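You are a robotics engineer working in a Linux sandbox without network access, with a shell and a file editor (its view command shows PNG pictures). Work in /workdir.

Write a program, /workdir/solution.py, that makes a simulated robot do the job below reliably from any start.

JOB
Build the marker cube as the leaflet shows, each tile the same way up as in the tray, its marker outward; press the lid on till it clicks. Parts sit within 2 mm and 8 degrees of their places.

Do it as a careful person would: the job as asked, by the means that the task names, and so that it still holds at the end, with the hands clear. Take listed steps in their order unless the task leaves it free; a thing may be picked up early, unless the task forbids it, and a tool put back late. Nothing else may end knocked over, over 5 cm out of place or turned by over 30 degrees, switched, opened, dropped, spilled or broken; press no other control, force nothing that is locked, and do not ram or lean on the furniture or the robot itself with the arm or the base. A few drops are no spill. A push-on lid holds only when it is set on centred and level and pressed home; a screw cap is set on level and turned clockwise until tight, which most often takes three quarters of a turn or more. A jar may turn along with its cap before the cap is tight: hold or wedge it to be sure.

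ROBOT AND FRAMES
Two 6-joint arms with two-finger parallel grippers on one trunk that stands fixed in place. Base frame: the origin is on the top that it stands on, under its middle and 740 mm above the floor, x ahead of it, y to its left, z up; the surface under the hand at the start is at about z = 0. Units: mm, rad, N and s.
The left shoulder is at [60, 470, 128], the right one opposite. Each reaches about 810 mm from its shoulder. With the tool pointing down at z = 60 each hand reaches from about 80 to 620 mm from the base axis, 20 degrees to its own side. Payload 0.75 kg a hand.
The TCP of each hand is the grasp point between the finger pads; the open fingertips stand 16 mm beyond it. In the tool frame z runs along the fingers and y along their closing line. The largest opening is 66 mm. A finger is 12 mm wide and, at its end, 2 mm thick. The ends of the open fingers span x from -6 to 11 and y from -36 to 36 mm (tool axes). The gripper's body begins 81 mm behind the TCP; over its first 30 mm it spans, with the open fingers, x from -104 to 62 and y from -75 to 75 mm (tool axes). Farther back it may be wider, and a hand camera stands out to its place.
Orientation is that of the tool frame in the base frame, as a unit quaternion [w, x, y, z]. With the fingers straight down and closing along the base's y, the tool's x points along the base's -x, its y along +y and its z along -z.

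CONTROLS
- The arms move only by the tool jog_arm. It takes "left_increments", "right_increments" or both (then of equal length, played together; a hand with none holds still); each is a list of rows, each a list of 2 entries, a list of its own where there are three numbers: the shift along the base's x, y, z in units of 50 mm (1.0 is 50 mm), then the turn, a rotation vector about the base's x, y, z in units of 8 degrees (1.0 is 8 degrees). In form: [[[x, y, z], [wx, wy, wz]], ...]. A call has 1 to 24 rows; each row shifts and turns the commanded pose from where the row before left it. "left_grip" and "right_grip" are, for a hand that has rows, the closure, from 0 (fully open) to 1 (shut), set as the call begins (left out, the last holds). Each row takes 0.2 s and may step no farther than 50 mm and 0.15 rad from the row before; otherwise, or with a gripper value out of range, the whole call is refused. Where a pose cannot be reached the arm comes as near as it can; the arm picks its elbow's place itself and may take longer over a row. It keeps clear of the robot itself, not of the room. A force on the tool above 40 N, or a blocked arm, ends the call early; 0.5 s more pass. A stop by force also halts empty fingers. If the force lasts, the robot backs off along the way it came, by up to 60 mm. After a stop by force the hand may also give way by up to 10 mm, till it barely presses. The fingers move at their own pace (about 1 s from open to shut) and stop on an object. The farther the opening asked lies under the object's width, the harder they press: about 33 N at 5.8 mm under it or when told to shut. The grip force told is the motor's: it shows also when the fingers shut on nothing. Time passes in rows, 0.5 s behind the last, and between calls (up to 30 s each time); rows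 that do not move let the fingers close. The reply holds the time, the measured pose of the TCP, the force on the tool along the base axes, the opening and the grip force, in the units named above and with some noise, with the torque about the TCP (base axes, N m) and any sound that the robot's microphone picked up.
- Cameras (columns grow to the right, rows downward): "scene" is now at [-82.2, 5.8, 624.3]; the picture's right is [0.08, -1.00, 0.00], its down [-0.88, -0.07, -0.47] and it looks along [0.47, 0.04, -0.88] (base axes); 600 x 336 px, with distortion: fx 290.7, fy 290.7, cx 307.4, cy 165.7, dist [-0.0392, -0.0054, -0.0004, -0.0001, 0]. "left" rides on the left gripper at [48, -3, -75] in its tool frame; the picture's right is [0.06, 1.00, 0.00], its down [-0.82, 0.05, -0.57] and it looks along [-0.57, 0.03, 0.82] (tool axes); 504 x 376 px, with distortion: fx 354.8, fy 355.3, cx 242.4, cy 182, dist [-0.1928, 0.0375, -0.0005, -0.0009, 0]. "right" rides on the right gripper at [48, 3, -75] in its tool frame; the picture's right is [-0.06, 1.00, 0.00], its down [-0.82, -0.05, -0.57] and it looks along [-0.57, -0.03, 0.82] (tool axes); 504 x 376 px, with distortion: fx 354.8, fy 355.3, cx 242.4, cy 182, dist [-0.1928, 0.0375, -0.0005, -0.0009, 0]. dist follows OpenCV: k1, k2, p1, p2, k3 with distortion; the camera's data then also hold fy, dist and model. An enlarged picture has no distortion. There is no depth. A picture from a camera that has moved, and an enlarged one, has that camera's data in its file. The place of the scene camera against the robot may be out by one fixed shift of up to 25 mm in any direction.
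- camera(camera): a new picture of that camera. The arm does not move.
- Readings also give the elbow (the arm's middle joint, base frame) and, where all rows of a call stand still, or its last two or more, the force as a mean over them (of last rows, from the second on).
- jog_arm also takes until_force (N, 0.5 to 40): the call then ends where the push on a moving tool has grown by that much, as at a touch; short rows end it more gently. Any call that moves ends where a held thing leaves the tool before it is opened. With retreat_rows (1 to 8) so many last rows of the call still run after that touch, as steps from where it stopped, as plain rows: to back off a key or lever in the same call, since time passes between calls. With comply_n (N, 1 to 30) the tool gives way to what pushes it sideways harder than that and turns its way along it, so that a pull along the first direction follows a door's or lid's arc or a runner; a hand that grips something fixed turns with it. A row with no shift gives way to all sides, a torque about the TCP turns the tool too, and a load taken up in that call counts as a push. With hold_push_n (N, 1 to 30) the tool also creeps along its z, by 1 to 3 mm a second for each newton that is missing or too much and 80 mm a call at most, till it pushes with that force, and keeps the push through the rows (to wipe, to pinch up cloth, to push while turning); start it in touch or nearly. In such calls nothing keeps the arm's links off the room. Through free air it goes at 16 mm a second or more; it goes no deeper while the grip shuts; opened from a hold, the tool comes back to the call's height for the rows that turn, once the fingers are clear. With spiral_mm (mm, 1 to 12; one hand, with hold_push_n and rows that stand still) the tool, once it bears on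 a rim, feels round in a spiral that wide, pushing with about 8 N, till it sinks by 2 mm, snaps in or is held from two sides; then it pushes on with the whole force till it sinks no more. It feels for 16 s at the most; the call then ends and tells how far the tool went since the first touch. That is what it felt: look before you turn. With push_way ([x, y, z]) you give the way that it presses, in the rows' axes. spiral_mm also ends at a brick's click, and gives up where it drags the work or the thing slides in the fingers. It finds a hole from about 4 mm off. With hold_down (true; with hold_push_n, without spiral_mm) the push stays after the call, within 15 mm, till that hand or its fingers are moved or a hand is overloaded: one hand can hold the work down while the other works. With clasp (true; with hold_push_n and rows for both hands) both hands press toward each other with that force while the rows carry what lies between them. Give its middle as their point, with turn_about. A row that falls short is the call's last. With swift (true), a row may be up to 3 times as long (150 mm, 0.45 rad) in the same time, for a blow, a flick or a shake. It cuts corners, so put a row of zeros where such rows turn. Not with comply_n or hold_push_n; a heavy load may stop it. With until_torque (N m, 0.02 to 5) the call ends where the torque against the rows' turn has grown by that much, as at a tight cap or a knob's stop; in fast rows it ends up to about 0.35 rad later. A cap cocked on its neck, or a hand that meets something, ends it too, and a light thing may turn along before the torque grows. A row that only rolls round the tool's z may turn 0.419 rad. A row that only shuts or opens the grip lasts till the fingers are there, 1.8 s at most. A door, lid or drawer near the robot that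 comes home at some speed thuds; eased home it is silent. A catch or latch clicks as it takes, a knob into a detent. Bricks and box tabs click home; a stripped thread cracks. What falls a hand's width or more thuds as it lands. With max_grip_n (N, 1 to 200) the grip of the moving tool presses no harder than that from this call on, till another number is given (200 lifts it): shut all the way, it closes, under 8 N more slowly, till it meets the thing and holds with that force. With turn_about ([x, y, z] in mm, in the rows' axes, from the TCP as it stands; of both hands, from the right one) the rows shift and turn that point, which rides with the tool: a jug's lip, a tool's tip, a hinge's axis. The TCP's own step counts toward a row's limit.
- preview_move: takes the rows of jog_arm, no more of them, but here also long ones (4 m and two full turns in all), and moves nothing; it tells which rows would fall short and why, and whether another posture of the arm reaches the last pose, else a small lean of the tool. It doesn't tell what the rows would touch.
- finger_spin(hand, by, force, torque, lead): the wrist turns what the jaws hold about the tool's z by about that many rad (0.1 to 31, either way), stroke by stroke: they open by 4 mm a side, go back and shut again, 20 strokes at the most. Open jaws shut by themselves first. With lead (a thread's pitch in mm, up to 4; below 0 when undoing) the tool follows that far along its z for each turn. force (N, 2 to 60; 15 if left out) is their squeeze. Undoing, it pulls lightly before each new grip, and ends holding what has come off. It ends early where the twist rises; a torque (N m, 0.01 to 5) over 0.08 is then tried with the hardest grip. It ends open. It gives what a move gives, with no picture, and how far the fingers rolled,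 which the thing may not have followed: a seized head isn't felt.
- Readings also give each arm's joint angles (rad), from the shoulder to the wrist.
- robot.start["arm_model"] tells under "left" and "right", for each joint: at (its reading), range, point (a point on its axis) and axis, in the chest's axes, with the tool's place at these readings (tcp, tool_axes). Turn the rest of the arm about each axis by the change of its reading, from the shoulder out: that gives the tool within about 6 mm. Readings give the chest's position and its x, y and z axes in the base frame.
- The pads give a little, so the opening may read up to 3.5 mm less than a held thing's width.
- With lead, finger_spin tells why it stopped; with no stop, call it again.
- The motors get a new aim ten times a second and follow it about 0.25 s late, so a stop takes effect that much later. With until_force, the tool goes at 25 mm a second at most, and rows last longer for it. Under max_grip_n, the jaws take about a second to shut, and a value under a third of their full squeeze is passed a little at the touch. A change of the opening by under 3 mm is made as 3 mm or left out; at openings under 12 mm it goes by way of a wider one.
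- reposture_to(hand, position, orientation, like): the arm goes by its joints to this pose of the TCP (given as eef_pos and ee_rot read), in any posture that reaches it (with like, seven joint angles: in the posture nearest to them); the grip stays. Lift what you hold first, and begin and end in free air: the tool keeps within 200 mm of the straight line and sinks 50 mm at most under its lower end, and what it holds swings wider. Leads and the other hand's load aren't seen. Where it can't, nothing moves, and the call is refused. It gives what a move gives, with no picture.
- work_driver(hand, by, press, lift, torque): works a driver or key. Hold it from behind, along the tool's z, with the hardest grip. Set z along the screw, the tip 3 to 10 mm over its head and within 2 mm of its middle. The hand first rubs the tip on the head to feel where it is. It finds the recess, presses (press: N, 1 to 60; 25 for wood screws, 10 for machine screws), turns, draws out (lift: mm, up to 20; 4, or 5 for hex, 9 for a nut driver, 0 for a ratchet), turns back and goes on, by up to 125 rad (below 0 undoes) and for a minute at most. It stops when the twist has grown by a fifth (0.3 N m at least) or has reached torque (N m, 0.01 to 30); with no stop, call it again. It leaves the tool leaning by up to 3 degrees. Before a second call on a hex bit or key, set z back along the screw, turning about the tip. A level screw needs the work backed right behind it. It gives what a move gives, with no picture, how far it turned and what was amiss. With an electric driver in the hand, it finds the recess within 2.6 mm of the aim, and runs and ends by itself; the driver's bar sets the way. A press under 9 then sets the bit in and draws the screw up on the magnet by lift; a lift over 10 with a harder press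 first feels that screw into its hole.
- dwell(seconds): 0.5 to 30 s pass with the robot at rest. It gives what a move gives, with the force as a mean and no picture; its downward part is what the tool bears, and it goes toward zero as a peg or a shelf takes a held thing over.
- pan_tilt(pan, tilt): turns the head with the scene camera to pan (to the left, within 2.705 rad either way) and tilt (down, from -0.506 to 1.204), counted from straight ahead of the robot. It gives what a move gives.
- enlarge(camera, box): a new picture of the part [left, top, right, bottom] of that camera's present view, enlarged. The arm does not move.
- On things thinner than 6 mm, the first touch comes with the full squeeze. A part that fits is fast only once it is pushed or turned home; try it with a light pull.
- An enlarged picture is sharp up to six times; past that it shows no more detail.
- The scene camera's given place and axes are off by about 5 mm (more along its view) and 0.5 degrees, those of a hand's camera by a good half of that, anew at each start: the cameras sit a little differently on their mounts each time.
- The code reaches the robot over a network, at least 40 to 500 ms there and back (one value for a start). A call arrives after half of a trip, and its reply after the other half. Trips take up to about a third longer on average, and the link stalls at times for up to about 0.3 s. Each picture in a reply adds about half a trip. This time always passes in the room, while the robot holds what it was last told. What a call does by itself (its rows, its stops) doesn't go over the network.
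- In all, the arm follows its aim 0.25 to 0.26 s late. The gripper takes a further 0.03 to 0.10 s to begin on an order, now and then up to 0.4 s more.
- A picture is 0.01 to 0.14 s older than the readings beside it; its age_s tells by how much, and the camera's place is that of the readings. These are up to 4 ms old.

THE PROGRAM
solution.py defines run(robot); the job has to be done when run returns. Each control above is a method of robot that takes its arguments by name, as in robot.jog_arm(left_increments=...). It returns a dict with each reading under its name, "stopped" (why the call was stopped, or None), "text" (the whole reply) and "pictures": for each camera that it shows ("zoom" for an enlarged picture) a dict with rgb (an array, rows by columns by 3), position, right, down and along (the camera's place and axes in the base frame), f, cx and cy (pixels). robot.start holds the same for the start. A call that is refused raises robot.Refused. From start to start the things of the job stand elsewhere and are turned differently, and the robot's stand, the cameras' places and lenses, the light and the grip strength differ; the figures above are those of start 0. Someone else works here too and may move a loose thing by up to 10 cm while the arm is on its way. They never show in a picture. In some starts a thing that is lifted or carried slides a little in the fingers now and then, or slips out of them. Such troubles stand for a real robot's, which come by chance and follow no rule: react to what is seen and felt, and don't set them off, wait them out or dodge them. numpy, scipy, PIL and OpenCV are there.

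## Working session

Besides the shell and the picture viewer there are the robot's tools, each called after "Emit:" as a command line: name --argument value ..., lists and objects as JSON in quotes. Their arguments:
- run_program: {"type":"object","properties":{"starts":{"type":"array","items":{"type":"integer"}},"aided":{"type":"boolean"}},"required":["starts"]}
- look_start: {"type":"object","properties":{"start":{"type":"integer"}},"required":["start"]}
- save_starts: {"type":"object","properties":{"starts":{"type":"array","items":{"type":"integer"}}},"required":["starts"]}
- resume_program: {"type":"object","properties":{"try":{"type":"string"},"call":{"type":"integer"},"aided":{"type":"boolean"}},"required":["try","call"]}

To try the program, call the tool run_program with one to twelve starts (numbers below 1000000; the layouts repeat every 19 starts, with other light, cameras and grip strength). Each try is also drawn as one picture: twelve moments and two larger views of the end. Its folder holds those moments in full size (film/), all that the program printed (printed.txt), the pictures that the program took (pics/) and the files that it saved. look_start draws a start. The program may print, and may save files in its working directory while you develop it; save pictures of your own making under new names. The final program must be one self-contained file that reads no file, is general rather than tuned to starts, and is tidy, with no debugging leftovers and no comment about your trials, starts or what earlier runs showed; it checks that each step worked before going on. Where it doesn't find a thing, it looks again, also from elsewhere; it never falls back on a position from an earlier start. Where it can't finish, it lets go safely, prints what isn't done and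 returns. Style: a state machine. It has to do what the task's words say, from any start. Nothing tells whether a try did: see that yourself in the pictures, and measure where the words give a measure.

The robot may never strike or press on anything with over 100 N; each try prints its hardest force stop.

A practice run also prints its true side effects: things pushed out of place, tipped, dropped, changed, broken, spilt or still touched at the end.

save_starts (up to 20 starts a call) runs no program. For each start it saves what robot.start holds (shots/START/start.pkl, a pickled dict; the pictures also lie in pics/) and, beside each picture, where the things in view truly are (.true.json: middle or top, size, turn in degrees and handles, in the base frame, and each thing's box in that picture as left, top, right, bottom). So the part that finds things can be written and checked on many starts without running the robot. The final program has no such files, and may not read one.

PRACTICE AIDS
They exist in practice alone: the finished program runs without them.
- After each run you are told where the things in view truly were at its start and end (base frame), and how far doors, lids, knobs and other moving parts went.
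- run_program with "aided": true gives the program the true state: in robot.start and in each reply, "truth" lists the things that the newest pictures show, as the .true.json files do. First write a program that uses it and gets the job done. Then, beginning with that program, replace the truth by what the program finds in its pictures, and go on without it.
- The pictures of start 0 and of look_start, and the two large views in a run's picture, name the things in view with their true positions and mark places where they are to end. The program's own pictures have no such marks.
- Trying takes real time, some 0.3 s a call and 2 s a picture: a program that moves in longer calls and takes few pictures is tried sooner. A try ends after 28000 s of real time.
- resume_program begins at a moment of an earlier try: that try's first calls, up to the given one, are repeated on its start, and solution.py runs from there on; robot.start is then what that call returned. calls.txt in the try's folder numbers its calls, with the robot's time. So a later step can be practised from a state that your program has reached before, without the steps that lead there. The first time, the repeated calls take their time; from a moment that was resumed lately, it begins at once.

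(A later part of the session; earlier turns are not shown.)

```bash
cd /workdir; cat src/00_head.py src/10_geom.py src/30_arm.py
```

```text
"""Builds the marker cube: three rings onto the pin, four tiles into the frame, the lid on top.

Lengths are in mm and poses are 4x4 matrices in the base frame, as the arm's motors read it.
The motors misjudge where a hand truly is, so every grasp and every fit is aimed with that hand's
own camera, which sees the fingers, the held part and the frame in one picture.
"""
import enum
import functools
import itertools

import cv2
import numpy as np
from scipy.spatial import ConvexHull
from scipy.spatial.transform import Rotation


# ---------------------------------------------------------------------------------------------
# Poses
# ---------------------------------------------------------------------------------------------

def pose(R=None, p=(0, 0, 0)):
    T = np.eye(4)
    T[:3, 3] = p
    if R is not None:
        T[:3, :3] = R
    return T


def shift(x=0, y=0, z=0):
    return pose(None, (x, y, z))


def rotation(vector):
    return cv2.Rodrigues(np.array(vector, float))[0]


def rotation_vector(R):
    return Rotation.from_matrix(R[:3, :3]).as_rotvec()


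def turn(axis, degrees):
    return pose(rotation(np.radians(degrees) * np.eye(3)["xyz".index(axis)]))


def about(point, T):
    """The motion T, carried out about a point instead of the origin."""
    return shift(*point) @ T @ shift(*-np.asarray(point, float))


def inverse(T):
    return pose(T[:3, :3].T, -T[:3, :3].T @ T[:3, 3])


def apply(T, points):
    return np.asarray(points, float) @ T[:3, :3].T + T[:3, 3]


def unit(v):
    return v / np.maximum(np.linalg.norm(v, axis=-1, keepdims=True), 1e-9)


def nearest_rotation(columns):
    u, _, v = np.linalg.svd(np.array(columns, float).T)
    return u @ v


def angle_between(a, b):
    return np.degrees(np.arccos(np.clip(unit(np.asarray(a, float)) @ unit(np.asarray(b, float)), -1, 1)))


def turn_between(start, end):
    return np.degrees(np.linalg.norm(rotation_vector(end @ inverse(start))))


def swing(a, b):
    """The smallest rotation that takes direction a to direction b."""
    return pose(rotation(unit(np.cross(a, b)) * np.radians(angle_between(a, b))))


def yaw_of(T):
    return np.degrees(np.arctan2(T[1, 0], T[0, 0]))


UP = np.array([0.0, 0.0, 1.0])
DOWN = pose(np.diag([-1.0, 1.0, -1.0]))


# ---------------------------------------------------------------------------------------------
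# Arms
# ---------------------------------------------------------------------------------------------

JOINTS = [0, 1, 3, 4, 5, 6]
FULL_OPENING = 66.0
EASY_STRETCH = 580.0


class Setback(Exception):
    """A step did not work out; the text says how."""


class Link:
    """The line to the robot. It keeps the newest readings and notes a click."""

    def __init__(self, robot):
        self.robot = robot
        self.readings = robot.start
        self.clicked = False

    def call(self, control, **arguments):
        reply = getattr(self.robot, control)(**arguments)
        if "left_eef_pos" in reply:
            self.readings = reply
        self.clicked |= any(sound in str(reply.get("heard")) for sound in ("snap", "click"))
        return reply


class Chain:
    """The kinematics of one arm."""

    def __init__(self, model, chest):
        self.zero = np.array(model["at"])[JOINTS]
        self.limits = np.array(model["range"])[JOINTS]
        self.points = np.array(model["point"])[JOINTS] + chest
        self.axes = unit(np.array(model["axis"])[JOINTS])
        self.tool = pose(nearest_rotation(model["tool_axes"]), np.array(model["tcp"]) + chest)
        self.wrist = apply(inverse(self.tool), self.points[4])

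    def forward(self, q, point=(0, 0, 0)):
        """The tool's pose, and the Jacobian of a point on the tool."""
        R, p = np.eye(3), np.zeros(3)
        axes, pivots = np.empty((6, 3)), np.empty((6, 3))
        for i in range(6):
            axes[i], pivots[i] = R @ self.axes[i], R @ self.points[i] + p
            R = R @ rotation(self.axes[i] * (q[i] - self.zero[i]))
            p = pivots[i] - R @ self.points[i]
        T = pose(R, p) @ self.tool
        return T, np.hstack([np.cross(axes, apply(T, point) - pivots), axes]).T

    def solve(self, goal, seed):
        """The joint angles near the seed that reach the goal, or None."""
        q = np.array(seed, float)
        for _ in range(40):
            T, jacobian = self.forward(q)
            error = np.r_[goal[:3, 3] - T[:3, 3], rotation_vector(goal @ inverse(T))]
            step = np.linalg.lstsq(jacobian, error, rcond=None)[0]
            q += step * min(1.0, 0.4 / max(abs(step).max(), 1e-9))
            if abs(step).max() < 1e-5:
                return q
        return None

    def posture(self, goal):
        """The elbow-up joint angles for a pose, or None where a joint would pass its limit."""
        offset = goal[:2, 3] - self.points[0, :2]
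        start = self.tool[:2, 3] - self.points[0, :2]
        swivel = np.arctan2(start[0] * offset[1] - start[1] * offset[0], start @ offset)
        seed = np.array([self.zero[0] + swivel * self.axes[0, 2], 0.2, 1.7, 0.0, 1.3, 0.0])
        T = self.forward(seed)[0]
        seed[5] = np.sign(self.forward(seed)[1][3:, 5] @ T[:3, 2]) * rotation_vector(
            inverse(T) @ swing(goal[:3, 2], T[:3, 2]) @ goal)[2]
        q = self.solve(goal, seed)
        if q is None:
            return None
        q[5] = (q[5] + np.pi) % (2 * np.pi) - np.pi
        return q if self.slack(q) > 0.03 else None

    def slack(self, q):
        return min((q - self.limits[:, 0]).min(), (self.limits[:, 1] - q).min())

    def has_play(self, T):
        """Whether a pose is reached with room to spare for corrections."""
        q = self.posture(T)
        return q is not None and self.slack(q) > 0.07

    def stretch(self, T):
        """From the shoulder to the wrist."""
        return apply(T, self.wrist) - self.points[1]

    def leaned(self, T):
        """The pose, leaned about the fingertips as far as is needed to keep the elbow bent."""
        stretch = self.stretch(T)
        excess = max(0, np.linalg.norm(stretch) - EASY_STRETCH) / np.linalg.norm(Fingers.TIP - self.wrist)
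        return about(apply(T, Fingers.TIP), pose(rotation(min(excess, 0.5) * unit(np.cross(stretch, UP))))) @ T

    def lead(self, q, heading):
        """How far beyond q the joints are commanded: for their sag, and for their friction the way they head."""
        reach = np.linalg.norm(self.stretch(self.forward(q)[0])[:2])
        sag = np.array([0, -3.2 - 0.042 * reach, -5.5, 0, 0, 0])
        friction = np.array([2.4, 8.9 + 0.023 * reach, 6.7, 2.2, 3.5, 2.3])
        return (sag + friction * heading) / 1000


class Arm:
    """Moves one arm. Its joints stick and sag, so each is commanded somewhat beyond its goal."""

    def __init__(self, link, side):
        self.link, self.side, self.sign = link, side, 1 if side == "left" else -1
        self.chain = Chain(link.readings["arm_model"][side], np.array(link.readings["chest position"]))
        self.heading = np.zeros(6)
        self.misreading = np.zeros(6)
        self.rebase()

    def read(self, name):
        return self.link.readings[f"{self.side}_{name}"]

    @property
    def read_pose(self):
        w, x, y, z = self.read("ee_rot")
        return pose(Rotation.from_quat([x, y, z, w]).as_matrix(), self.read("eef_pos"))

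    @property
    def joints(self):
        """Taken from the tool's pose, which reads more finely than the joints do."""
        coarse = np.array(self.read("joint angles"))[JOINTS]
        fine = self.chain.solve(self.read_pose, coarse)
        return (coarse if fine is None else fine) + self.misreading

    @property
    def tool(self):
        return self.chain.forward(self.joints)[0]

    @property
    def opening(self):
        return self.read("gripper_width")

    @property
    def holding(self):
        return self.read("gripper_force") > 4 and self.opening > 2

    @property
    def trim(self):
        """By how much the joints trail their commands beyond what is usual."""
        return self.command - self.joints - self.chain.lead(self.joints, self.heading)

    @property
    def blocked(self):
        return self.trim[1] > 0.02

    def rebase(self):
        self.command = self.joints
        self.commanded_pose = self.read_pose

    def align(self, T, truly):
        """Corrects the wrist's readings so that a thing seen at T is turned as it truly is. Returns its new pose."""
        before, jacobian = self.chain.forward(self.joints)
        step = np.linalg.solve(jacobian[3:, 3:], rotation_vector(truly @ inverse(T)))
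        self.misreading[3:] += step
        self.command[3:] += step
        self.chain.limits[3:] += step[:, None]
        return self.tool @ inverse(before) @ T

    def rows(self, commands):
        """The jog rows that lead through these joint commands, and the pose they end at."""
        rows, last = [], self.commanded_pose
        for command in commands:
            T = self.chain.forward(command - self.misreading)[0]
            parts = int(max(np.linalg.norm(row_between(last, T), axis=1) / [0.98, 1.06])) + 1
            rows += [row_between(last, T, parts)] * parts
            last = T
        return rows, last

    def send(self, commands, rest=0, **options):
        """Plays joint commands."""
        rows, self.commanded_pose = self.rows(commands)
        self.command = commands[-1].copy()
        rows += [[[0, 0, 0], [0, 0, 0]]] * rest
        for first in range(0, len(rows), 24):
            reply = self.link.call("jog_arm", **{f"{self.side}_increments": rows[first:first + 24]}, **options)
            if reply["stopped"] or any("out of reach" in key for key in reply):
                self.rebase()
                raise Setback(reply["stopped"] or "a pose was out of reach")

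    def line(self, start, goal, pace):
        """Joint angles along a straight, eased move; the wrist turns the way that its limits allow."""
        end = self.chain.posture(goal)
        if end is None:
            return None
        origin, jacobian = self.chain.forward(start)
        spin = sum((end - start)[i] * np.sign(jacobian[5, i]) for i in (0, 5))
        tip = rotation_vector(pose(rotation(-spin * UP)) @ goal @ inverse(origin))
        move = goal[:3, 3] - origin[:3, 3]
        length = max(np.linalg.norm(move) / pace, (abs(spin) + np.linalg.norm(tip)) / 0.135)
        count = int(length) + 1 + 2 * (length > 1.5)
        speeds = np.minimum(np.minimum(np.arange(count), np.arange(count)[::-1]) * 0.35 + 0.3, 1)
        path = [start]
        for t in np.cumsum(speeds) / speeds.sum():
            R = rotation(t * spin * UP) @ rotation(t * tip) @ origin[:3, :3]
            q = self.chain.solve(pose(R, origin[:3, 3] + t * move), path[-1])
            if q is None or self.chain.slack(q) < min(0.02, self.chain.slack(start) - 0.01):
                return None
            path.append(q)
        return path[1:]

    def legs(self, goals, pace):
        """One line of joint angles for each goal, or None."""
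        legs = [[self.joints]]
        for goal in goals:
            legs.append(self.line(legs[-1][-1], goal, pace))
            if legs[-1] is None:
                return None
        return legs[1:]

    def can_travel(self, *goals):
        """Asks the robot whether the arm would stay clear of its body on the way through the goals."""
        legs = self.legs(goals, 60)
        if legs is None:
            return False
        rows, last = [], self.commanded_pose
        for leg in legs:
            for q in leg[::-1][::8][::-1]:
                T = self.chain.forward(q - self.misreading)[0]
                rows.append(row_between(last, T))
                last = T
        return "fall short" not in self.link.call("preview_move", **{f"{self.side}_increments": rows[:24]})["text"]

    def travel(self, *goals, pace=35.0, onward=False, **options):
        """Goes through the goals in straight lines. Onward, it keeps the trim that the joints have now."""
        legs = self.legs(goals, pace)
        if legs is None:
            raise Setback("a pose was beyond the joints' limits")
        commands, last, trim = [], self.joints, self.trim * onward
        for q in itertools.chain(*legs):
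            self.heading = np.where(abs(q - last) > 0.001, np.sign(q - last), self.heading)
            commands.append(q + self.chain.lead(q, self.heading) + trim)
            last = q
        self.send(commands, rest=1, **options)

    def synchronise(self, goal):
        """Makes the commanded pose a known one, by naming it outright."""
        x, y, z, w = Rotation.from_matrix(goal[:3, :3]).as_quat()
        self.link.call("reposture_to", hand=self.side, position=list(goal[:3, 3]), orientation=[w, x, y, z],
                       like=list(self.read("joint angles")))
        self.commanded_pose, self.command = goal, self.chain.solve(goal, self.joints) + self.misreading

    def nudge(self, step, rows=1):
        """Turns some joints by small angles; the others are eased back from the edge of their play."""
        trim, self.heading = self.trim, np.where(step, np.sign(step), 0.4 * self.heading)
        start = self.joints + self.chain.lead(self.joints, self.heading) + trim
        self.send(np.linspace(start + step / rows, start + step, rows), rest=1)

    def settle(self, goal, point, across=1.0, gap=0.0, degrees=1.5, tries=6):
        """Trims the pose until a stroke of the shoulder alone, by about the gap, takes a point to its goal."""
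        tolerance = np.array([across, across, max(1.2, gap - 1.5), *np.radians([degrees, degrees, degrees / 2])])
        for _ in range(tries):
            tool, jacobian = self.chain.forward(self.joints, point)
            shear = np.eye(6)
            shear[:2, 2] = -jacobian[:2, 1] / jacobian[2, 1]
            miss = shear @ np.r_[apply(goal, point) - apply(tool, point), rotation_vector(goal @ inverse(tool))]
            miss = (miss + gap * np.eye(6)[2]) / tolerance
            level, square = np.linalg.norm(miss[3:5]) < 1, abs(miss[5]) < 1
            if np.linalg.norm(miss[:2]) < 1 and abs(miss[2]) < 1 and level and square or self.blocked:
                return
            joints = [0, 1, 2] + [3, 4] * (not level) + [5] * (not square or not level)
            self.nudge(0.8 * fewest_joints(shear @ jacobian / tolerance[:, None], miss, joints))

    def stroke(self, goal, point):
        """Lowers a point to its goal's height by the shoulder alone, which adds no scatter sideways."""
        tool, jacobian = self.chain.forward(self.joints, point)
        self.nudge(np.eye(6)[1] * (apply(goal, point) - apply(tool, point))[2] / jacobian[2, 1], rows=3)

    def push(self, forces):
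        """Presses along the fingers with one force after the other, till there is a click; then backs off."""
        above = shift(z=20) @ self.read_pose
        for force in forces:
            rows = {f"{self.side}_increments": [[[0, 0, 0], [0, 0, 0]]] * 8}
            if self.link.call("jog_arm", **rows, hold_push_n=force)["stopped"] or self.link.clicked:
                break
        self.link.call("jog_arm", **{f"{self.side}_increments": [[[0, 0, 0.3], [0, 0, 0]]] * 3})
        self.synchronise(above)

    def grip(self, opening, **options):
        self.send([self.command], **self.closure(opening), **options)

    def let_go(self):
        self.grip(min(max(self.opening + 11, 20), FULL_OPENING), rest=2)

    def closure(self, opening):
        return {f"{self.side}_grip": float(np.clip(1 - opening / FULL_OPENING, 0, 1))}


def row_between(start, end, parts=1):
    move, twist = end[:3, 3] - start[:3, 3], rotation_vector(end @ inverse(start))
    return [list(move / parts / 50), list(np.degrees(twist) / parts / 8)]


def fewest_joints(jacobian, error, joints):
    """A joint step that removes a scaled error; every joint that moves adds scatter, so few do."""
    best, best_cost = None, np.inf
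    for count in range(1, len(joints) + 1):
        for chosen in map(list, itertools.combinations(joints, count)):
            step = np.zeros(6)
            step[chosen] = np.linalg.lstsq(jacobian[:, chosen], error, rcond=None)[0]
            cost = np.sum((error - jacobian @ step) ** 2) + 0.25 * count
            if cost < best_cost:
                best, best_cost = step, cost
    return best


class Hand(Arm):
    """An arm with its camera."""

    def __init__(self, link, side):
        super().__init__(link, side)
        self.lens = link.readings["pictures"][side]
        self.mount = inverse(self.read_pose) @ View(self.lens).pose
        self.offset = np.zeros(3)    # from where the head sees a thing to where this hand finds it
        self.sighted = False         # whether that offset has been measured where the frame stands now

    def own(self, T):
        """Where this hand finds a thing that the head sees at T."""
        return shift(*self.offset) @ T

    def shared(self, T):
        """Where the head sees a thing that this hand finds at T."""
        return shift(*-self.offset) @ T

    def calibrate(self, picture):
        """Finds how the camera truly sits on the hand, from where it sees the open fingers."""
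        view, fingers = View(picture, self.mount), Fingers(self.opening)
        sight = unit(fingers.centre - view.eye)
        guesses = search(view, fingers, [shift(*sight * depth) for depth in np.arange(-12, 13, 1.5)], 11)
        seen, quality = max((fit(view, fingers, T, (3, 0.1), 1.0) for T in guesses[:5]), key=lambda item: item[1])
        if quality > 0.78:
            self.mount = inverse(seen) @ self.mount
        return quality > 0.78

    def look(self, points=None, blockers=()):
        """A new picture, enlarged round the points if there are any."""
        tool = self.tool
        if points is None:
            picture = self.link.call("camera", camera=self.side)["pictures"][self.side]
        else:
            wide = View(self.lens, tool @ self.mount)
            box = box_round(wide.project(points), wide.size, 22, 0.3)
            picture = self.link.call("enlarge", camera=self.side, box=box)["pictures"]["zoom"]
        return View(picture, tool @ self.mount, [(Fingers(self.opening), tool), *blockers])

    def table(self, view, things):
        """The pixels of a picture that show the table beside some things."""
        pixels = np.mgrid[:view.size[0]:4, :view.size[1]:4].T
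        free = view.sees(view.at_height(pixels.reshape(-1, 2), 0)).reshape(pixels.shape[:2])
        return (cv2.resize(free.astype(np.uint8), view.size) > 0) & uncovered(view, things)


class Head:
    """The scene camera."""

    def __init__(self, link):
        self.link, self.aim, self.wide = link, None, None

    def turn_to(self, pan, tilt):
        if self.aim != (pan, tilt):
            self.link.call("pan_tilt", pan=pan, tilt=tilt)
            self.aim, self.wide = (pan, tilt), View(self.link.call("camera", camera="scene")["pictures"]["scene"])

    def look(self, points):
        box = box_round(self.wide.project(points), self.wide.size, 6, 0.17)
        return View(self.link.call("enlarge", camera="scene", box=box)["pictures"]["zoom"])

    def table(self, view, things):
        """The pixels of a picture that show the table beside some things."""
        return ~beyond_mat(view) & uncovered(view, things)

    def look_round(self):
        """Pictures of the table to the left, to the right and farther ahead."""
        for pan, x, y in ((0.6, 150, 280), (-0.6, 150, -280), (0, 330, 0)):
            self.turn_to(pan, 1.1)
            yield self, self.look(box_corners((x - 200, y - 220, 0), (x + 200, y + 220, 1)))


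def box_round(pixels, size, margin, least):
    """A box of the picture's own shape round some pixels, inside the picture."""
    low, high = pixels.min(axis=0) - margin, pixels.max(axis=0) + margin
    extent = size * np.clip(((high - low) / size).max(), least, 0.95)
    corner = np.clip((low + high - extent) / 2, 0, size - extent)
    return [int(v) for v in (*corner, *(corner + extent))]
```

```bash
cd /workdir; cat src/20_shapes.py src/25_vision.py; cat dev/ed.py dev/mk.sh
```

```text
# ---------------------------------------------------------------------------------------------
# Shapes. Each gives the edges that can be seen from an eye, and convex solids that hide others.
# An edge sample is a row: point, tangent, outward direction, colour step (zeros if unknown).
# ---------------------------------------------------------------------------------------------

BRIGHT = np.ones(3) / np.sqrt(3)
NO_STEP = np.zeros(3)


def box_corners(low, high):
    return np.array(list(itertools.product(*zip(low, high))), float)


def solid(corners):
    return np.unique(ConvexHull(corners).equations.round(5), axis=0)


def hidden(points, eye, solids, margin):
    """Which points lie in or behind one of the solids, grown by the margin."""
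    result = np.zeros(len(points), bool)
    for planes in solids:
        height = points @ planes[:, :3].T + planes[:, 3] - margin
        rate = (eye - points) @ planes[:, :3].T
        crossing = -height / np.where(abs(rate) < 1e-9, 1e-9, rate)
        enter = np.where(rate <= -1e-9, crossing, 0).max(axis=1)
        leave = np.where(rate > -1e-9, crossing, 1).min(axis=1)
        result |= np.maximum(enter, 0) < np.minimum(leave, 1)
    return result


def samples(points, tangent, outward=NO_STEP, step=NO_STEP):
    return np.hstack([np.broadcast_to(part, np.shape(points)) for part in (points, tangent, outward, step)])


def segment(a, b, spacing, outward=NO_STEP, step=NO_STEP):
    a, b = np.array(a, float), np.array(b, float)
    count = max(1, round(np.linalg.norm(b - a) / spacing))
    return samples(a + ((np.arange(count) + 0.5) / count)[:, None] * (b - a), unit(b - a), outward, step)


def moved(rows, T):
    return np.hstack([apply(T, rows[:, :3]), rows[:, 3:6] @ T[:3, :3].T, rows[:, 6:9] @ T[:3, :3].T, rows[:, 9:]])


def rounded_edges(rows, radius, colour_key, eye):
    """Edges between two faces, whose normals stand in a row's last six columns."""
    first, second = rows[:, 6:9], rows[:, 9:]
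    core = rows[:, :3] - radius * (first + second)
    a, b = (((eye - core) * normal).sum(axis=1, keepdims=True) for normal in (first, second))
    outward = unit(abs(b) * first + abs(a) * second)
    outline = samples(core + radius * outward, rows[:, 3:6], outward, colour_key)[(a * b < 0)[:, 0]]
    crease = samples(core + radius * unit(first + second), rows[:, 3:6])[((a > 0) & (b > 0))[:, 0]]
    return outline, crease


class Ring:
    """A ring with its origin at the middle of its underside."""
    RADIUS, BORE = 13.0, 3.4

    def __init__(self, height, colour_key):
        self.height, self.key = height, unit(np.array(colour_key, float))
        self.centre = np.array([0, 0, height / 2])
        angles = np.arange(48) * np.pi / 24
        radial = np.c_[np.cos(angles), np.sin(angles), np.zeros(48)]
        tangent = np.cross(UP, radial)
        self.rims = np.vstack([samples(radial * self.RADIUS + z * UP, tangent, radial, side * UP)
                               for z, side in ((0, -1), (height, 1))])
        self.bores = [samples(radial[::3] * self.BORE + z * UP, tangent[::3]) for z in (0.7, height - 0.7)]
        self.corners = self.rims[::2, :3]
        self.solids = [solid(self.corners)]

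    def edges(self, eye):
        rows = list(rounded_edges(self.rims, 0.4, self.key, eye))
        facing = unit(eye - self.centre)[2]
        if abs(facing) > 0.35:
            rows.append(self.bores[int(facing > 0)])
        distance = np.hypot(*eye[:2])
        if distance > 2 * self.RADIUS:
            for sign in (-1, 1):
                angle = np.arctan2(eye[1], eye[0]) + sign * np.arccos(self.RADIUS / distance)
                radial = np.array([np.cos(angle), np.sin(angle), 0])
                foot = radial * self.RADIUS
                rows.append(segment(foot + UP, foot + (self.height - 1) * UP, 2, radial, self.key))
        return np.vstack(rows)


class Plate:
    """A rounded slab with a marker of 9 by 9 cells; face is the marker's pose (x right, y up, z out)."""

    def __init__(self, low, high, rounding, colour_key, face, cell, border):
        self.rounding, self.key = rounding, unit(np.array(colour_key, float))
        self.face, self.cell = face, cell
        self.corners = box_corners(low, high)
        self.centre = self.corners.mean(axis=0)
        self.solids = [solid(self.corners)]
        rims = []
        for a, b in itertools.combinations(self.corners, 2):
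            if np.count_nonzero(a != b) == 1:
                normals = [np.sign(a - self.centre) * axis for axis in np.eye(3)[a == b]]
                rims.append(segment(a + unit(b - a) * rounding, b - unit(b - a) * rounding, 1.6, *normals))
        self.rims = np.vstack(rims)
        self.marker = np.vstack([
            moved(segment((-half + 1, half, 0), (half - 1, half, 0), 2.0, (0, 1, 0), step), face @ turn("z", angle))
            for half, step in ((3.5 * cell + border, BRIGHT), (3.5 * cell, -BRIGHT)) for angle in (0, 90, 180, 270)])

    def faces(self, eye):
        return unit(apply(inverse(self.face), eye))[2] > 0.12

    def edges(self, eye):
        outline = rounded_edges(self.rims, self.rounding, self.key, eye)[0]
        return np.vstack([outline, self.marker]) if self.faces(eye) else outline

    def cells(self):
        """The middles of the marker's cells, row by row from the top."""
        row, column = np.divmod(np.arange(81), 9)
        return apply(self.face, np.c_[column - 4, 4 - row, np.zeros(81)] * self.cell)


class Frame:
    """The cube's frame: a base, a pin and four slotted posts. Its origin is the middle of its foot."""
    HALF, HEIGHT, BASE, PIN_TOP, SLOT = 28.0, 50.0, 6.0, 41.5, 24.2

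    def __init__(self):
        half, top, lip, root, inner, outer = self.HALF, self.HEIGHT, 17.1, 20.15, 21.65, 26.35
        section = [(half, half), (lip, half), (lip, outer), (root, outer), (root, inner), (lip, inner),
                   (lip, lip), (inner, lip), (inner, root), (outer, root), (outer, lip), (half, lip)]
        quarter = np.vstack(
            [segment((*section[i - 1], top), (*section[i], top), 1.6) for i in range(12)]
            + [segment((*section[i], self.BASE + 2), (*section[i], top - 2), 5) for i in (0, 1, 2, 5, 6, 7, 10, 11)]
            + [segment((-x, half, z), (x, half, z), 3) for x, z in ((26, 0.7), (16, self.BASE))])
        blocks = [((root, root), (half, half)), ((lip, outer), (half, half)),
                  ((outer, lip), (half, half)), ((lip, lip), (inner, inner))]
        turns = [turn("z", 90 * k) for k in range(4)]
        self.rows = np.vstack([moved(quarter, T) for T in turns])
        self.solids = [solid(apply(T, box_corners((*low, 0), (*high, top)))) for T in turns for low, high in blocks]
        self.solids += [solid(box_corners((-half, -half, 0), (half, half, self.BASE))),
                        solid(box_corners((-3, -3, 0), (3, 3, self.PIN_TOP)))]
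        self.corners = box_corners((-half, -half, 0), (half, half, top))
        self.centre = self.corners.mean(axis=0)

    def edges(self, eye):
        return self.rows[~hidden(self.rows[:, :3], eye, self.solids, -0.03)]


class Cube:
    """The frame with the parts that are in it so far, given as (shape, place) pairs."""

    def __init__(self, frame, contents):
        self.frame, self.contents = frame, contents
        self.corners, self.centre = frame.corners, frame.centre
        self.filling = [solid(apply(place, shape.corners)) for shape, place in contents]
        self.solids = frame.solids + self.filling

    def edges(self, eye):
        """The parts have some play, so their edges are sampled more thinly than the frame's."""
        rows = self.frame.edges(eye)
        rows = rows[~hidden(rows[:, :3], eye, self.filling, 0.1)]
        for (shape, place), own in zip(self.contents, self.filling):
            more = moved(shape.edges(apply(inverse(place), eye))[::2], place)
            others = [planes for planes in self.solids if planes is not own]
            rows = np.vstack([rows, more[~hidden(more[:, :3], eye, others, 0.7)]])
        return rows


class Fingers:
    """Both fingers at some opening, in the tool frame."""
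    TIP = np.array([3.55, 0.0, 16.4])    # midway between the ends of the fingers

    def __init__(self, opening):
        self.centre = self.TIP
        near, far, outer = (8.63, -0.07, 16.4), (-1.5, -0.07, 16.4), (8.63, 1.0, 16.4)
        lines = [(near, far, 1.2, (0, -1, 0)), (far, (-14.1, 3.39, -18.6), 2.0, (0, -1, 0)),
                 (outer, (14.86, 13.25, -13.6), 2.0, (1, 0, 0))]
        blade = np.array([near, far, outer, (-1.5, 1.0, 16.4), *box_corners((-23.5, 6, -45), (21.5, 26, -45))])
        knuckle = box_corners((-24, 1, -66), (24, 75, -36))
        rows, self.solids = [], []
        for side in (-1, 1):
            T = shift(y=side * opening / 2) @ pose(np.diag([1, side, 1]))
            rows += [moved(segment(*line, -BRIGHT)[1:], T) for line in lines]
            self.solids += [solid(apply(T, blade)), solid(apply(T, knuckle))]
        self.rows = np.vstack(rows)

    def edges(self, eye):
        return self.rows


class Block:
    """A convex thing that is only in the way."""

    def __init__(self, corners):
        self.corners, self.solids = corners, [solid(corners)]


@functools.cache
def gripper_skin(opening):
    """Points on the fingers and on the gripper's body, in the tool frame."""
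    tip = np.array(list(itertools.product((-1.5, 3.5, 8.6), (0, 1.5), [16.4])))
    root = np.array(list(itertools.product((-23.5, -1, 21.5), (6, 26), [-45])))
    blade = np.vstack(np.linspace(tip, root, 11)) + [0, opening / 2, 0]
    rail = itertools.product((-30, 0, 30), np.linspace(-75, 75, 11), (-62, -111))
    bracket = itertools.product(np.linspace(-104, 62, 12), (-30, 0, 30), (-81, -111))
    camera = itertools.product((35, 50, 66), (-22, 0, 22), [-68])
    return np.vstack([blade, blade * [1, -1, 1], *rail, *bracket, *camera])


def clearance(points, obstacles):
    """How far the points stay outside the obstacles, which are (shape, pose) pairs."""
    return min(((apply(inverse(T), points) @ planes[:, :3].T + planes[:, 3]).max(axis=1).min()
                for shape, T in obstacles for planes in shape.solids), default=np.inf)


# ---------------------------------------------------------------------------------------------
# Pictures
# ---------------------------------------------------------------------------------------------

class View:
    """One picture with its camera. Blockers are (shape, pose) pairs that hide parts of it."""

    def __init__(self, picture, camera=None, blockers=()):
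        self.rgb = picture["rgb"]
        self.size = np.array(self.rgb.shape[1::-1])
        axes = nearest_rotation([picture["right"], picture["down"], picture["along"]])
        self.pose = pose(axes, picture["position"]) if camera is None else camera
        self.eye = self.pose[:3, 3]
        self.focal = np.array([picture["f"], picture.get("fy", picture["f"])], float)
        self.middle = np.array([picture["cx"], picture["cy"]], float)
        self.distortion = np.array(picture.get("dist", np.zeros(5)), float)
        self.blockers = list(blockers)
        self.gradients = {}

    def project(self, points):
        local = (np.asarray(points, float) - self.eye) @ self.pose[:3, :3]
        x, y = np.moveaxis(local[..., :2] / np.maximum(local[..., 2:], 1e-3), -1, 0)
        k1, k2, p1, p2, _ = self.distortion
        r2 = np.minimum(x * x + y * y, 2.0)
        gain = 1 + k1 * r2 + k2 * r2 * r2
        return np.stack([x * gain + 2 * p1 * x * y + p2 * (r2 + 2 * x * x),
                         y * gain + p1 * (r2 + 2 * y * y) + 2 * p2 * x * y], -1) * self.focal + self.middle

    def ray(self, pixel):
        pixels = (np.asarray(pixel, float).reshape(-1, 1, 2) - self.middle) / self.focal
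        xy = cv2.undistortPointsIter(pixels, np.eye(3), self.distortion, None, None, (3, 20, 1e-8))[:, 0]
        return unit(np.c_[xy, np.ones(len(xy))] @ self.pose[:3, :3].T).reshape(*np.shape(pixel)[:-1], 3)

    def at_height(self, pixel, z):
        ray = self.ray(pixel)
        return self.eye + ray * (z - self.eye[2]) / np.minimum(ray[..., 2:], -1e-3)

    def scale(self, point):
        """Pixels to the millimetre at a point."""
        return self.focal[0] / np.linalg.norm(point - self.eye)

    def sees(self, points, blockers=(), margin=0.7):
        pixels = self.project(points)
        clear = ((pixels > 2) & (pixels < self.size - 3)).all(axis=1)
        for shape, T in self.blockers + list(blockers):
            clear &= ~hidden(apply(inverse(T), points), apply(inverse(T), self.eye), shape.solids, margin)
        return clear

    def colours(self, points):
        pixels = self.project(points).astype(np.float32)[None]
        return cv2.remap(self.rgb, pixels[..., 0], pixels[..., 1], cv2.INTER_LINEAR)[0]

    def gradient(self, blur):
        if blur not in self.gradients:
            image = cv2.GaussianBlur(self.rgb.astype(np.float32) * (blur * 1.25 / 16), (0, 0), blur)
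            self.gradients[blur] = [cv2.Sobel(image, -1, dx, 1 - dx, ksize=1) for dx in (1, 0)]
        return self.gradients[blur]

    def edges(self, shape, T, blockers=()):
        """The shape's edge samples in this picture: rows, pixels and outward normals."""
        rows = shape.edges(apply(inverse(T), self.eye))
        world = moved(rows, T)
        pixels = self.project(world[:, :3])
        along, outward = (self.project(world[:, :3] + 0.1 * world[:, i:i + 3]) - pixels for i in (3, 6))
        normals = unit(along[:, ::-1] * [-1, 1])
        normals[(normals * outward).sum(axis=1) < 0] *= -1
        keep = np.linalg.norm(along, axis=1) > 0.02 * self.scale(T[:3, 3])
        keep &= self.sees(world[:, :3], blockers)
        return rows[keep], pixels[keep], normals[keep]

    def nearest_edges(self, pixels, normals, steps, reach):
        """How far along each normal the picture has a matching edge, and how strong that is (0 to 1)."""
        offsets = np.arange(-np.ceil(reach), np.ceil(reach) + 0.01, 0.5)
        probe = (pixels[:, None] + offsets[None, :, None] * normals[:, None]).astype(np.float32)
        gx, gy = (cv2.remap(g, probe[..., 0], probe[..., 1], cv2.INTER_CUBIC)
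                  for g in self.gradient(1.0 if reach < 7 else 1.5))
        nx, ny = normals[:, 0, None, None], normals[:, 1, None, None]
        across, along = gx * nx + gy * ny, gy * nx - gx * ny
        known = steps.any(axis=1)[:, None]
        strength = np.where(known, -(across * steps[:, None]).sum(axis=2), np.linalg.norm(across, axis=2))
        slant = np.where(known, abs((along * steps[:, None]).sum(axis=2)), np.linalg.norm(along, axis=2))
        middle = strength[:, 1:-1]
        peak = (middle >= strength[:, :-2]) & (middle > strength[:, 2:])
        peak &= middle > np.maximum(0.35, 1.5 * slant[:, 1:-1])
        score = peak * np.minimum(middle, 2.0) * np.exp(-0.5 * (offsets[1:-1] / (0.6 * reach)) ** 2)
        best, found = score.argmax(axis=1) + 1, score.max(axis=1) > 0
        before, top, after = (strength[np.arange(len(best)), best + i] for i in (-1, 0, 1))
        offset = offsets[best] + 0.25 * (before - after) / np.minimum(before - 2 * top + after, -1e-9)
        return found * offset, found * np.minimum(top / 2, 1)


def fit(view, shape, guess, spread, reach, blockers=()):
    """Refines a pose on the picture's edges, starting up to reach (mm) off.

    The spread (mm, degrees) says how far the guess may be wrong. Returns the pose and the share of
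    the shape's edge samples that lie on an edge of the picture.
    """
    prior = np.diag(1 / np.r_[np.broadcast_to(spread[0], 3), np.radians(np.broadcast_to(spread[1], 3))] ** 2)
    scale = view.scale(apply(guess, shape.centre))
    close = max(1.0, 0.2 * scale)
    T = guess
    for span in np.geomspace(max(reach * scale, 2 * close), 2 * close, 6):
        rows, pixels, normals = view.edges(shape, T, blockers)
        if len(rows) < 15:
            return guess, 0.0
        offsets, strengths = view.nearest_edges(pixels, normals, rows[:, 9:], span)
        targets = pixels + offsets[:, None] * normals
        arms = rows[:, :3] - shape.centre
        for round_ in range(4):
            pixels = view.project(apply(T, rows[:, :3]))
            misses = ((targets - pixels) * normals).sum(axis=1)
            slope = np.stack([((view.project(apply(T, rows[:, :3] + 1e-3 * axis)) - pixels) * normals).sum(axis=1)
                              for axis in np.eye(3)], axis=1) * 1e3
            jacobian = np.hstack([slope, np.cross(arms, slope)])
            width = max(0.7 * close, 0.6 * span / (1 + round_))
            weights = strengths / (1 + (misses / width) ** 2) ** 2 / width ** 2
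            back = about(-shape.centre, inverse(T) @ guess)
            step = np.linalg.solve(jacobian.T @ (jacobian * weights[:, None]) + prior,
                                   jacobian.T @ (weights * misses) + prior @ np.r_[back[:3, 3], rotation_vector(back)])
            T = T @ about(shape.centre, pose(rotation(step[3:]), step[:3]))
    return T, float(((strengths > 0) & (abs(misses) < close)).mean())


def slide(view, T, point, pixels):
    """The pose swung about the camera, so that a point of it moves by so many pixels."""
    at = view.project(apply(T, point))
    return about(view.eye, swing(view.ray(at), view.ray(at + pixels))) @ T


def search(view, shape, guesses, reach, blockers=()):
    """Slides each guess over the picture by up to reach (mm) till it lies best on edges; the best come first."""
    scale = view.scale(apply(guesses[0], shape.centre))
    shrink = min(1.0, 1.8 / scale)
    reach = int(reach * scale * shrink) + 1
    image = cv2.resize(view.rgb.astype(np.float32), None, fx=shrink, fy=shrink, interpolation=cv2.INTER_AREA)
    gx, gy = (cv2.Sobel(cv2.GaussianBlur(image, (0, 0), 1.0), -1, dx, 1 - dx, ksize=1) for dx in (1, 0))

    @functools.cache
    def response(direction, step):
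        c, s = np.cos(direction * np.pi / 12), np.sin(direction * np.pi / 12)
        across, along = gx * c + gy * s, gy * c - gx * s
        if any(step):
            margin = -across @ step - abs(along @ step)
        else:
            margin = np.linalg.norm(across, axis=2) - np.linalg.norm(along, axis=2)
        return np.pad(np.tanh(np.maximum(margin, 0) / 14), reach + 1, constant_values=0.15)

    found = []
    for T in guesses:
        rows, pixels, normals = view.edges(shape, T, blockers)
        directions = np.round(np.arctan2(normals[:, 1], normals[:, 0]) * 12 / np.pi).astype(int)
        directions %= np.where(rows[:, 9:].any(axis=1), 24, 12)
        votes = np.zeros((2 * reach + 1, 2 * reach + 1))
        for (u, v), direction, step in zip(((pixels + 0.5) * shrink).astype(int) + 1, directions, rows[:, 9:]):
            votes += response(direction, tuple(step))[v:v + 2 * reach + 1, u:u + 2 * reach + 1]
        row, column = np.unravel_index(votes.argmax(), votes.shape)
        slid = slide(view, T, shape.centre, (np.array([column, row]) - reach) / shrink)
        move = apply(slid, shape.centre) - apply(T, shape.centre)
        found.append((votes[row, column] / (len(pixels) + 20), shift(*move) @ T))
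    return [T for _, T in sorted(found, key=lambda item: -item[0])]


def track(view, shape, guess, reach, degrees, blockers=(), axis=UP):
    """Finds a shape within reach (mm) of a guess, turned by some degrees, most likely about the axis.

    Returns its pose and the quality of the fit.
    """
    sight = unit(apply(guess, shape.centre) - view.eye)
    depths = np.arange(-int(min(reach, 15) / 4), int(min(reach, 15) / 4) + 1) * 4
    angles = np.radians(np.arange(-int(degrees / 4), int(degrees / 4) + 1) * 4)
    guesses = [shift(*sight * depth) @ about(apply(guess, shape.centre), pose(rotation(angle * axis))) @ guess
               for depth in depths for angle in angles]
    fits = []
    for T in search(view, shape, guesses, reach, blockers)[:4]:
        T = fit(view, shape, T, (4, min(degrees, 4)), 1.6, blockers)[0]
        fits.append(fit(view, shape, T, (4, min(degrees, 4)), 0.7, blockers))
        if fits[-1][1] > 0.85:
            break
    return max(fits, key=lambda item: item[1])


class Colour:
    """A range of hues (degrees) with a least saturation."""

    def __init__(self, hue, tolerance, saturation):
        self.hue, self.tolerance, self.saturation = hue, tolerance, saturation

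    def matches(self, rgb, strictness=1):
        hsv = cv2.cvtColor(rgb.reshape(1, -1, 3).astype(np.float32) / 255, cv2.COLOR_RGB2HSV).reshape(rgb.shape)
        off = abs((hsv[..., 0] - self.hue + 180) % 360 - 180)
        return (off * strictness < self.tolerance) & (hsv[..., 1] > self.saturation) & (hsv[..., 2] > 0.1)


def patches(mask, least_area):
    """The convex outlines of the connected patches of a mask."""
    mask = cv2.morphologyEx(mask.astype(np.uint8), cv2.MORPH_CLOSE, np.ones((3, 3), np.uint8))
    contours = cv2.findContours(mask, cv2.RETR_EXTERNAL, cv2.CHAIN_APPROX_SIMPLE)[0]
    hulls = [cv2.convexHull(contour).astype(np.float32) for contour in contours]
    return [hull for hull in hulls if cv2.contourArea(hull) > least_area]


def centroid(hull):
    moments = cv2.moments(hull)
    return np.array([moments["m10"], moments["m01"]]) / max(moments["m00"], 1e-6)


def lay_on_patch(view, corners, T, patch):
    """Moves a pose level over the table till its outline covers a patch; returns it and the overlap."""
    def outline():
        return cv2.convexHull(view.project(apply(T, corners)).astype(np.float32))

    height = apply(T, corners)[:, 2].mean()
    target = view.at_height(centroid(patch), height)
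    T = shift(*(target - apply(T, corners).mean(axis=0))) @ T
    T = shift(*(target - view.at_height(centroid(outline()), height))) @ T
    common = cv2.intersectConvexConvex(outline(), patch)[0]
    return T, common / (cv2.contourArea(outline()) + cv2.contourArea(patch) - common)


def read_marker(view, plate, T):
    """The marker's 5 by 5 cells (True where white), or None where the picture shows no marker."""
    cells = plate.cells()
    if not plate.faces(apply(inverse(T), view.eye)):
        return None
    shades = view.colours(apply(T, cells)).min(axis=1).reshape(9, 9).astype(float)
    ring = np.maximum(*abs(np.mgrid[-4:5, -4:5]))
    seen = view.sees(apply(T, cells)).reshape(9, 9)
    if not seen[ring <= 2].all():
        return None
    white, black = np.percentile(shades[(ring == 4) & seen], 60), np.median(shades[(ring == 3) & seen])
    bright = shades > 0.45 * white + 0.55 * black
    if white < 1.6 * black + 15 or bright[(ring == 3) & seen].mean() > 0.15:
        return None
    return bright[2:7, 2:7]
def edit(name):
    global s,f
    f='/workdir/src/'+name; s=open(f).read()
def save(): open(f,'w').write(s)
def between(a,b,new):
    global s
    i=s.index(a); j=s.index(b,i); s=s[:i]+new+s[j:]
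def rep(a,b):
    global s
    assert a in s,a
    s=s.replace(a,b,1)
#!/bin/bash
cd /workdir; cat src/*.py dev/trace.py ${1:+dev/$1.py} > solution.py; python -c "import solution"
```

```bash
cd /workdir; cat dev/rj.py dev/trace.py dev/t39.py dev/t40.py; cat dev/drop.py; ls runs | tail -30
```

```text
from dv import *
import types,builtins
exec(open('/workdir/dev/trace.py').read().split('def _wrap')[0].replace("Link.call=_traced",""))
print=builtins.print
def job_at(D,n):
    LOG.clear(); LOG.append(dict(tracks=[]))
    return restore(types.SimpleNamespace(start={}),D['snaps'][n])


# ---- dev trace ----
import pickle, time, sys
np.set_printoptions(suppress=True,precision=2,linewidth=220)
LOG=[]; JOB=[None]
_print=print; _TF=[]
def print(*a,**k):
    if not _TF: _TF.append(open('trace.txt','w'))
    _print(*a,**k,file=_TF[0],flush=True)
    if sys._getframe(1).f_code.co_name in('run','finish','experiment') or 'RESUME' in globals(): _print(*a,**k)
_call=Link.call
def _traced(self,control,**k):
    r=_call(self,control,**k)
    LOG.append(dict(name=control,args=k,reply=r,last={a:b for a,b in self.readings.items() if a!='pictures'},tracks=[]))
    extra=[l for l in r['text'].split('\n') if not l.startswith(('left','right','chest','head','clock','taken','every row'))and 'times; it has' not in l or 'reach,' in l or 'short' in l]
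    if r.get('stopped') or extra: print('   [%d %s]'%(len(LOG),control),r.get('stopped'),str(extra)[:400])
    return r
Link.call=_traced
class _P(pickle.Pickler):
    def persistent_id(self,o):
        if type(o).__name__ in('Ring','Plate','Frame','Fingers','Block','Cube'):
            if type(o).__name__=='Frame': return ('Frame',None)
            for part in ALLP:
                if part.shape is o: return ('part',part.name)
            return (type(o).__name__,dict(o.__dict__))
ALLP=[]
_steps=leaflet_steps
def leaflet_steps():
    ALLP[:]=_steps(); return list(ALLP)
def save_log(robot):
    with open('log.pkl','wb') as f: _P(f).dump(dict(start=robot.start,log=LOG,snaps=SNAPS))
def desc(T): return '%s yaw %.1f tilt %s'%(T[:3,3].round(2),yaw_of(T),np.degrees(np.cross(UP,T[:3,2]))[:2].round(1)) if T[2,2]>0.95 else '%s yaw %.0f up %s'%(T[:3,3].round(1),yaw_of(T),T[2,:3].round(2))
_track=track
def track(view,shape,guess,reach,degrees,blockers=(),axis=UP):
    T,q=_track(view,shape,guess,reach,degrees,blockers,axis)
    LOG[-1]['tracks'].append(dict(shape=shape,T=T,q=q,guess=guess,reach=reach,degrees=degrees,blockers=list(blockers),axis=axis,pose=view.pose,vb=view.blockers,by=sys._getframe(1).f_code.co_name))
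    by=sys._getframe(1).f_code.co_name
    if by in('approach','<genexpr>','close_in','find_at_place') or by in('track_load','track_frame') and q<0.7: print('      %d %s %s q %.2f %s'%(len(LOG),sys._getframe(1).f_code.co_name,type(shape).__name__,q,desc(T)))
    return T,q
_fit=fit
def fit(view,shape,guess,spread,reach,blockers=()):
    T,q=_fit(view,shape,guess,spread,reach,blockers)
    if sys._getframe(1).f_code.co_name=='<genexpr>' and sys._getframe(2).f_code.co_name=='find_at_place':
        LOG[-1]['tracks'].append(dict(shape=shape,T=T,q=q,guess=guess,reach=reach,degrees=0,blockers=list(blockers),pose=view.pose,vb=view.blockers,by='inspect'))
        print('      %d INSPECTED q %.2f colour %.2f %s'%(len(LOG),q,JOB[0].part.shows_colour(view,apply(T,JOB[0].part.top())),desc(inverse(JOB[0].frame@JOB[0].place)@T)))
    return T,q
SNAPS={}
def _plain(o,top=False):
    if isinstance(o,Link): return ('@link',)
    if isinstance(o,Part): return ('@part',o.name)
    if isinstance(o,State): return ('@state',o.name)
    if isinstance(o,Hand) and not top: return ('@hand',o.side)
    if isinstance(o,np.ndarray): return ('@img',o.shape) if o.ndim==3 and o.dtype==np.uint8 else o.copy()
    if isinstance(o,dict): return {k:({} if k=='gradients' else _plain(v)) for k,v in o.items()}
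    if isinstance(o,(list,tuple)): return type(o)(_plain(v) for v in o)
    if hasattr(o,'__dict__') and type(o).__name__ in globals(): return ('@obj',type(o).__name__,_plain(o.__dict__))
    return o
def _snapshot(job): return dict(upset=bool(job.to_do and job.part.upset),job=_plain(job.__dict__),hands=[_plain(h.__dict__) for h in job.hands],readings=_plain({k:v for k,v in job.link.readings.items() if k!='pictures'}))
def restore(robot,snap):
    link=Link(robot); parts={p.name:p for p in leaflet_steps()}; hands={s:object.__new__(Hand) for s in('left','right')}
    if 'left_eef_pos' not in robot.start: link.readings=snap['readings']
    def back(o):
        if isinstance(o,tuple) and o and isinstance(o[0],str) and o[0][:1]=='@':
            if o[0]=='@obj':
                x=object.__new__(globals()[o[1]]); x.__dict__.update(back(o[2])); return x
            return {'@link':lambda:link,'@part':lambda:parts[o[1]],'@state':lambda:State[o[1]],'@hand':lambda:hands[o[1]],'@img':lambda:np.zeros(o[1],np.uint8)}[o[0]]()
        if isinstance(o,dict): return {k:back(v) for k,v in o.items()}
        if isinstance(o,(list,tuple)): return type(o)(back(v) for v in o)
        return o
    for h in snap['hands']: hands[h['side']].__dict__.update(back(h))
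    for h in hands.values():
        if not hasattr(h.chain,'wrist'): h.chain.wrist=apply(inverse(h.chain.tool),h.chain.points[4]); h.chain.limits+=h.misreading[:,None]
    job=object.__new__(Job); job.__dict__.update(back(snap['job']))
    for k,v in DEFAULTS.items(): job.__dict__.setdefault(k,v)
    for h in hands.values():
        h.sign=1 if h.side=='left' else -1
        if not hasattr(h,'sighted'): h.sighted=h.offset is not None; h.offset=np.zeros(3) if h.offset is None else h.offset
    if 'lifted' not in snap['job']:
        job.lifted=job.state.name in('CARRY','ENGAGE','RELEASE','INSPECT','PRESS','RECOVER')
        if job.state.name in('GRASP','CARRY','ENGAGE','RELEASE','INSPECT','PRESS','RECOVER'): job.source=job.hand.shared(job.source)
    if job.to_do: job.part.upset=snap.get('upset',job.lifted)
    LOG.extend(dict(name='skipped',args={},reply={},tracks=[]) for _ in range(snap['n']))
    return job
DEFAULTS=dict(grasps=[],leaflet=[],others=[],missed=[],presses=0,failed=None,meeting=None)
def _wrap(name):
    f=getattr(Job,name)
    def g(self,*a,**k):
        JOB[0]=self
        if name.upper() in State.__members__: SNAPS[len(LOG)]=dict(_snapshot(self),n=len(LOG)); print('%d %s %s t=%.0f'%(len(LOG),name.upper(),self.to_do[0].name if self.to_do else '',self.link.readings['clock']))
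        r=f(self,*a,**k)
        if name=='measure': print('   %d in frame'%len(LOG),desc(inverse(self.place)@r),'z %.2f'%r[2,3],'F',self.hand.read('wrist_force'),'tip',apply(self.grasp_pose,Fingers.TIP))
        if name=="plan" and self.source is not None: print('   plan',self.hand.side,'MEET' if self.meeting else '','source',desc(self.source),'tool yaw %.0f'%yaw_of(self.source@self.grasp_pose@DOWN),'tip',apply(self.grasp_pose,Fingers.TIP),'place yaw %.0f'%yaw_of(self.overview@self.place@self.grasp_pose@DOWN),"pitch %.0f"%np.degrees(np.arcsin(self.grasp_pose[2,0])))
        return r
    setattr(Job,name,g)
for _n in [s.name.lower() for s in State if s is not State.DONE]+['measure']:
    if hasattr(Job,_n): _wrap(_n)
_settle=Arm.settle
def _s(self,goal,point,*a,**k):
    n=len(LOG); _settle(self,goal,point,*a,**k); print('   settle',len(LOG)-n,'left',apply(self.tool,point)-apply(goal,point))
Arm.settle=_s
_send=Arm.send
def _sd(self,commands,*a,**k):
    _send(self,commands,*a,**k); LOG[-1]['cmd']=self.command-self.misreading
Arm.send=_sd
def _show(name):
    f=globals()[name]
    def g(*a,**k):
        n=len(LOG[-1]['tracks']); r=f(*a,**k); qs=[round(t['q'],2) for t in LOG[-1]['tracks'][n:]]
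        if name=='recognise' or r[1]>0.5: print('      %d %s'%(len(LOG),name),qs,None if r is None else desc(r[0] if isinstance(r,tuple) else r))
        return r
    globals()[name]=g
_show('recognise'); _show('best_frame')
_run=run
def run(robot):
    try:
        if 'RESUME' in globals():
            import base64,zlib
            job=restore(robot,pickle.loads(zlib.decompress(base64.b64decode(RESUME))))
            globals().get('experiment',Job.run)(job)
        else: _run(robot)
    finally: save_log(robot)
"""least clearance of the grippers from the leaflet"""
from rj import *
from scipy.spatial.transform import Rotation as Ro
for d in [g for a in sys.argv[1:] for g in sorted(glob.glob('/workdir/runs/%s*'%a))]:
    D=load(d); ks=sorted(D['snaps']); job=job_at(D,ks[-1]); best=(1e9,)
    if not job.leaflet: print(d[-11:],'no leaflet'); continue
    for n,e in enumerate(D['log']):
        for s in('left','right'):
            r=e['last']; w,x,y,z=r[s+'_ee_rot']; T=pose(Ro.from_quat([x,y,z,w]).as_matrix(),r[s+'_eef_pos'])
            c=clearance(apply(T,gripper_skin(round(r[s+'_gripper_width']))),job.leaflet)
            if c<best[0] and n>6: best=(round(c),n+1,s,T[:3,3].round(),round(tool_yaw(T)))
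    print(d[-11:],best,'foot x %.0f'%job.leaflet[0][0].corners[:,0].min())
from rj import *
D=load('/workdir/runs/033_start16'); S=D['snaps']; last=None
for n in sorted(S):
    if S[n]['job']['state'][1]=='SURVEY':
        for m in range(n,n+8):
            e=D['log'][m]
            if e['name']=='enlarge' and e['args']['camera']=='scene':
                im=e['reply']['pictures']['zoom']['rgb'].astype(float)[:45,150:450]
                if last is not None: print(m+1,round(abs(im-last).mean(),1),end=' | ')
                last=im; break


# ---- dev: drop injection ----
DROPPED=set(); _carry=Job.carry
def _dropping(self):
    part,hand=self.part,self.hand
    rng=np.random.default_rng([int(abs(self.link.robot.start['left_eef_pos'][0])*10) if 'left_eef_pos' in self.link.robot.start else 1,len(self.to_do),SEED])
    if part.name in DROPPED or rng.random()>SHARE: return _carry(self)
    DROPPED.add(part.name)
    self.frame=hand.own(self.overview); goal=self.goal(part.ENTRY+HOVER)
    mode=rng.choice(MODES)
    if mode=='frame': T=shift(*rng.normal(0,9,2),2)@goal
    else:
        t=rng.uniform(0.2,0.9); T=goal.copy(); T[:2,3]=(1-t)*hand.tool[:2,3]+t*goal[:2,3]; T[0,3]=max(T[0,3],150)
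        if mode=='tilt':
            T=shift(rng.uniform(230,280),hand.sign*rng.uniform(40,150),100)@turn('x',-hand.sign*rng.uniform(25,60))@turn('z',rng.choice([0,90*hand.sign]))@DOWN
    print('DROP',part.name,mode,desc(T))
    self.go(T); hand.grip(hand.opening+7,rest=5)
    raise Setback('dropped on purpose')
Job.carry=_dropping
SEED,SHARE,MODES=2,0.4,["frame","route","route"]
029_start1
029_start2
029_start3
029_start4
029_start5
029_start6
029_start7
029_start8
030_start3
031_start5
032_start82
032_start83
032_start84
032_start85
032_start86
032_start87
032_start88
032_start89
032_start90
032_start91
032_start92
032_start93
033_start10
033_start11
033_start12
033_start13
033_start14
033_start15
033_start16
033_start9
```

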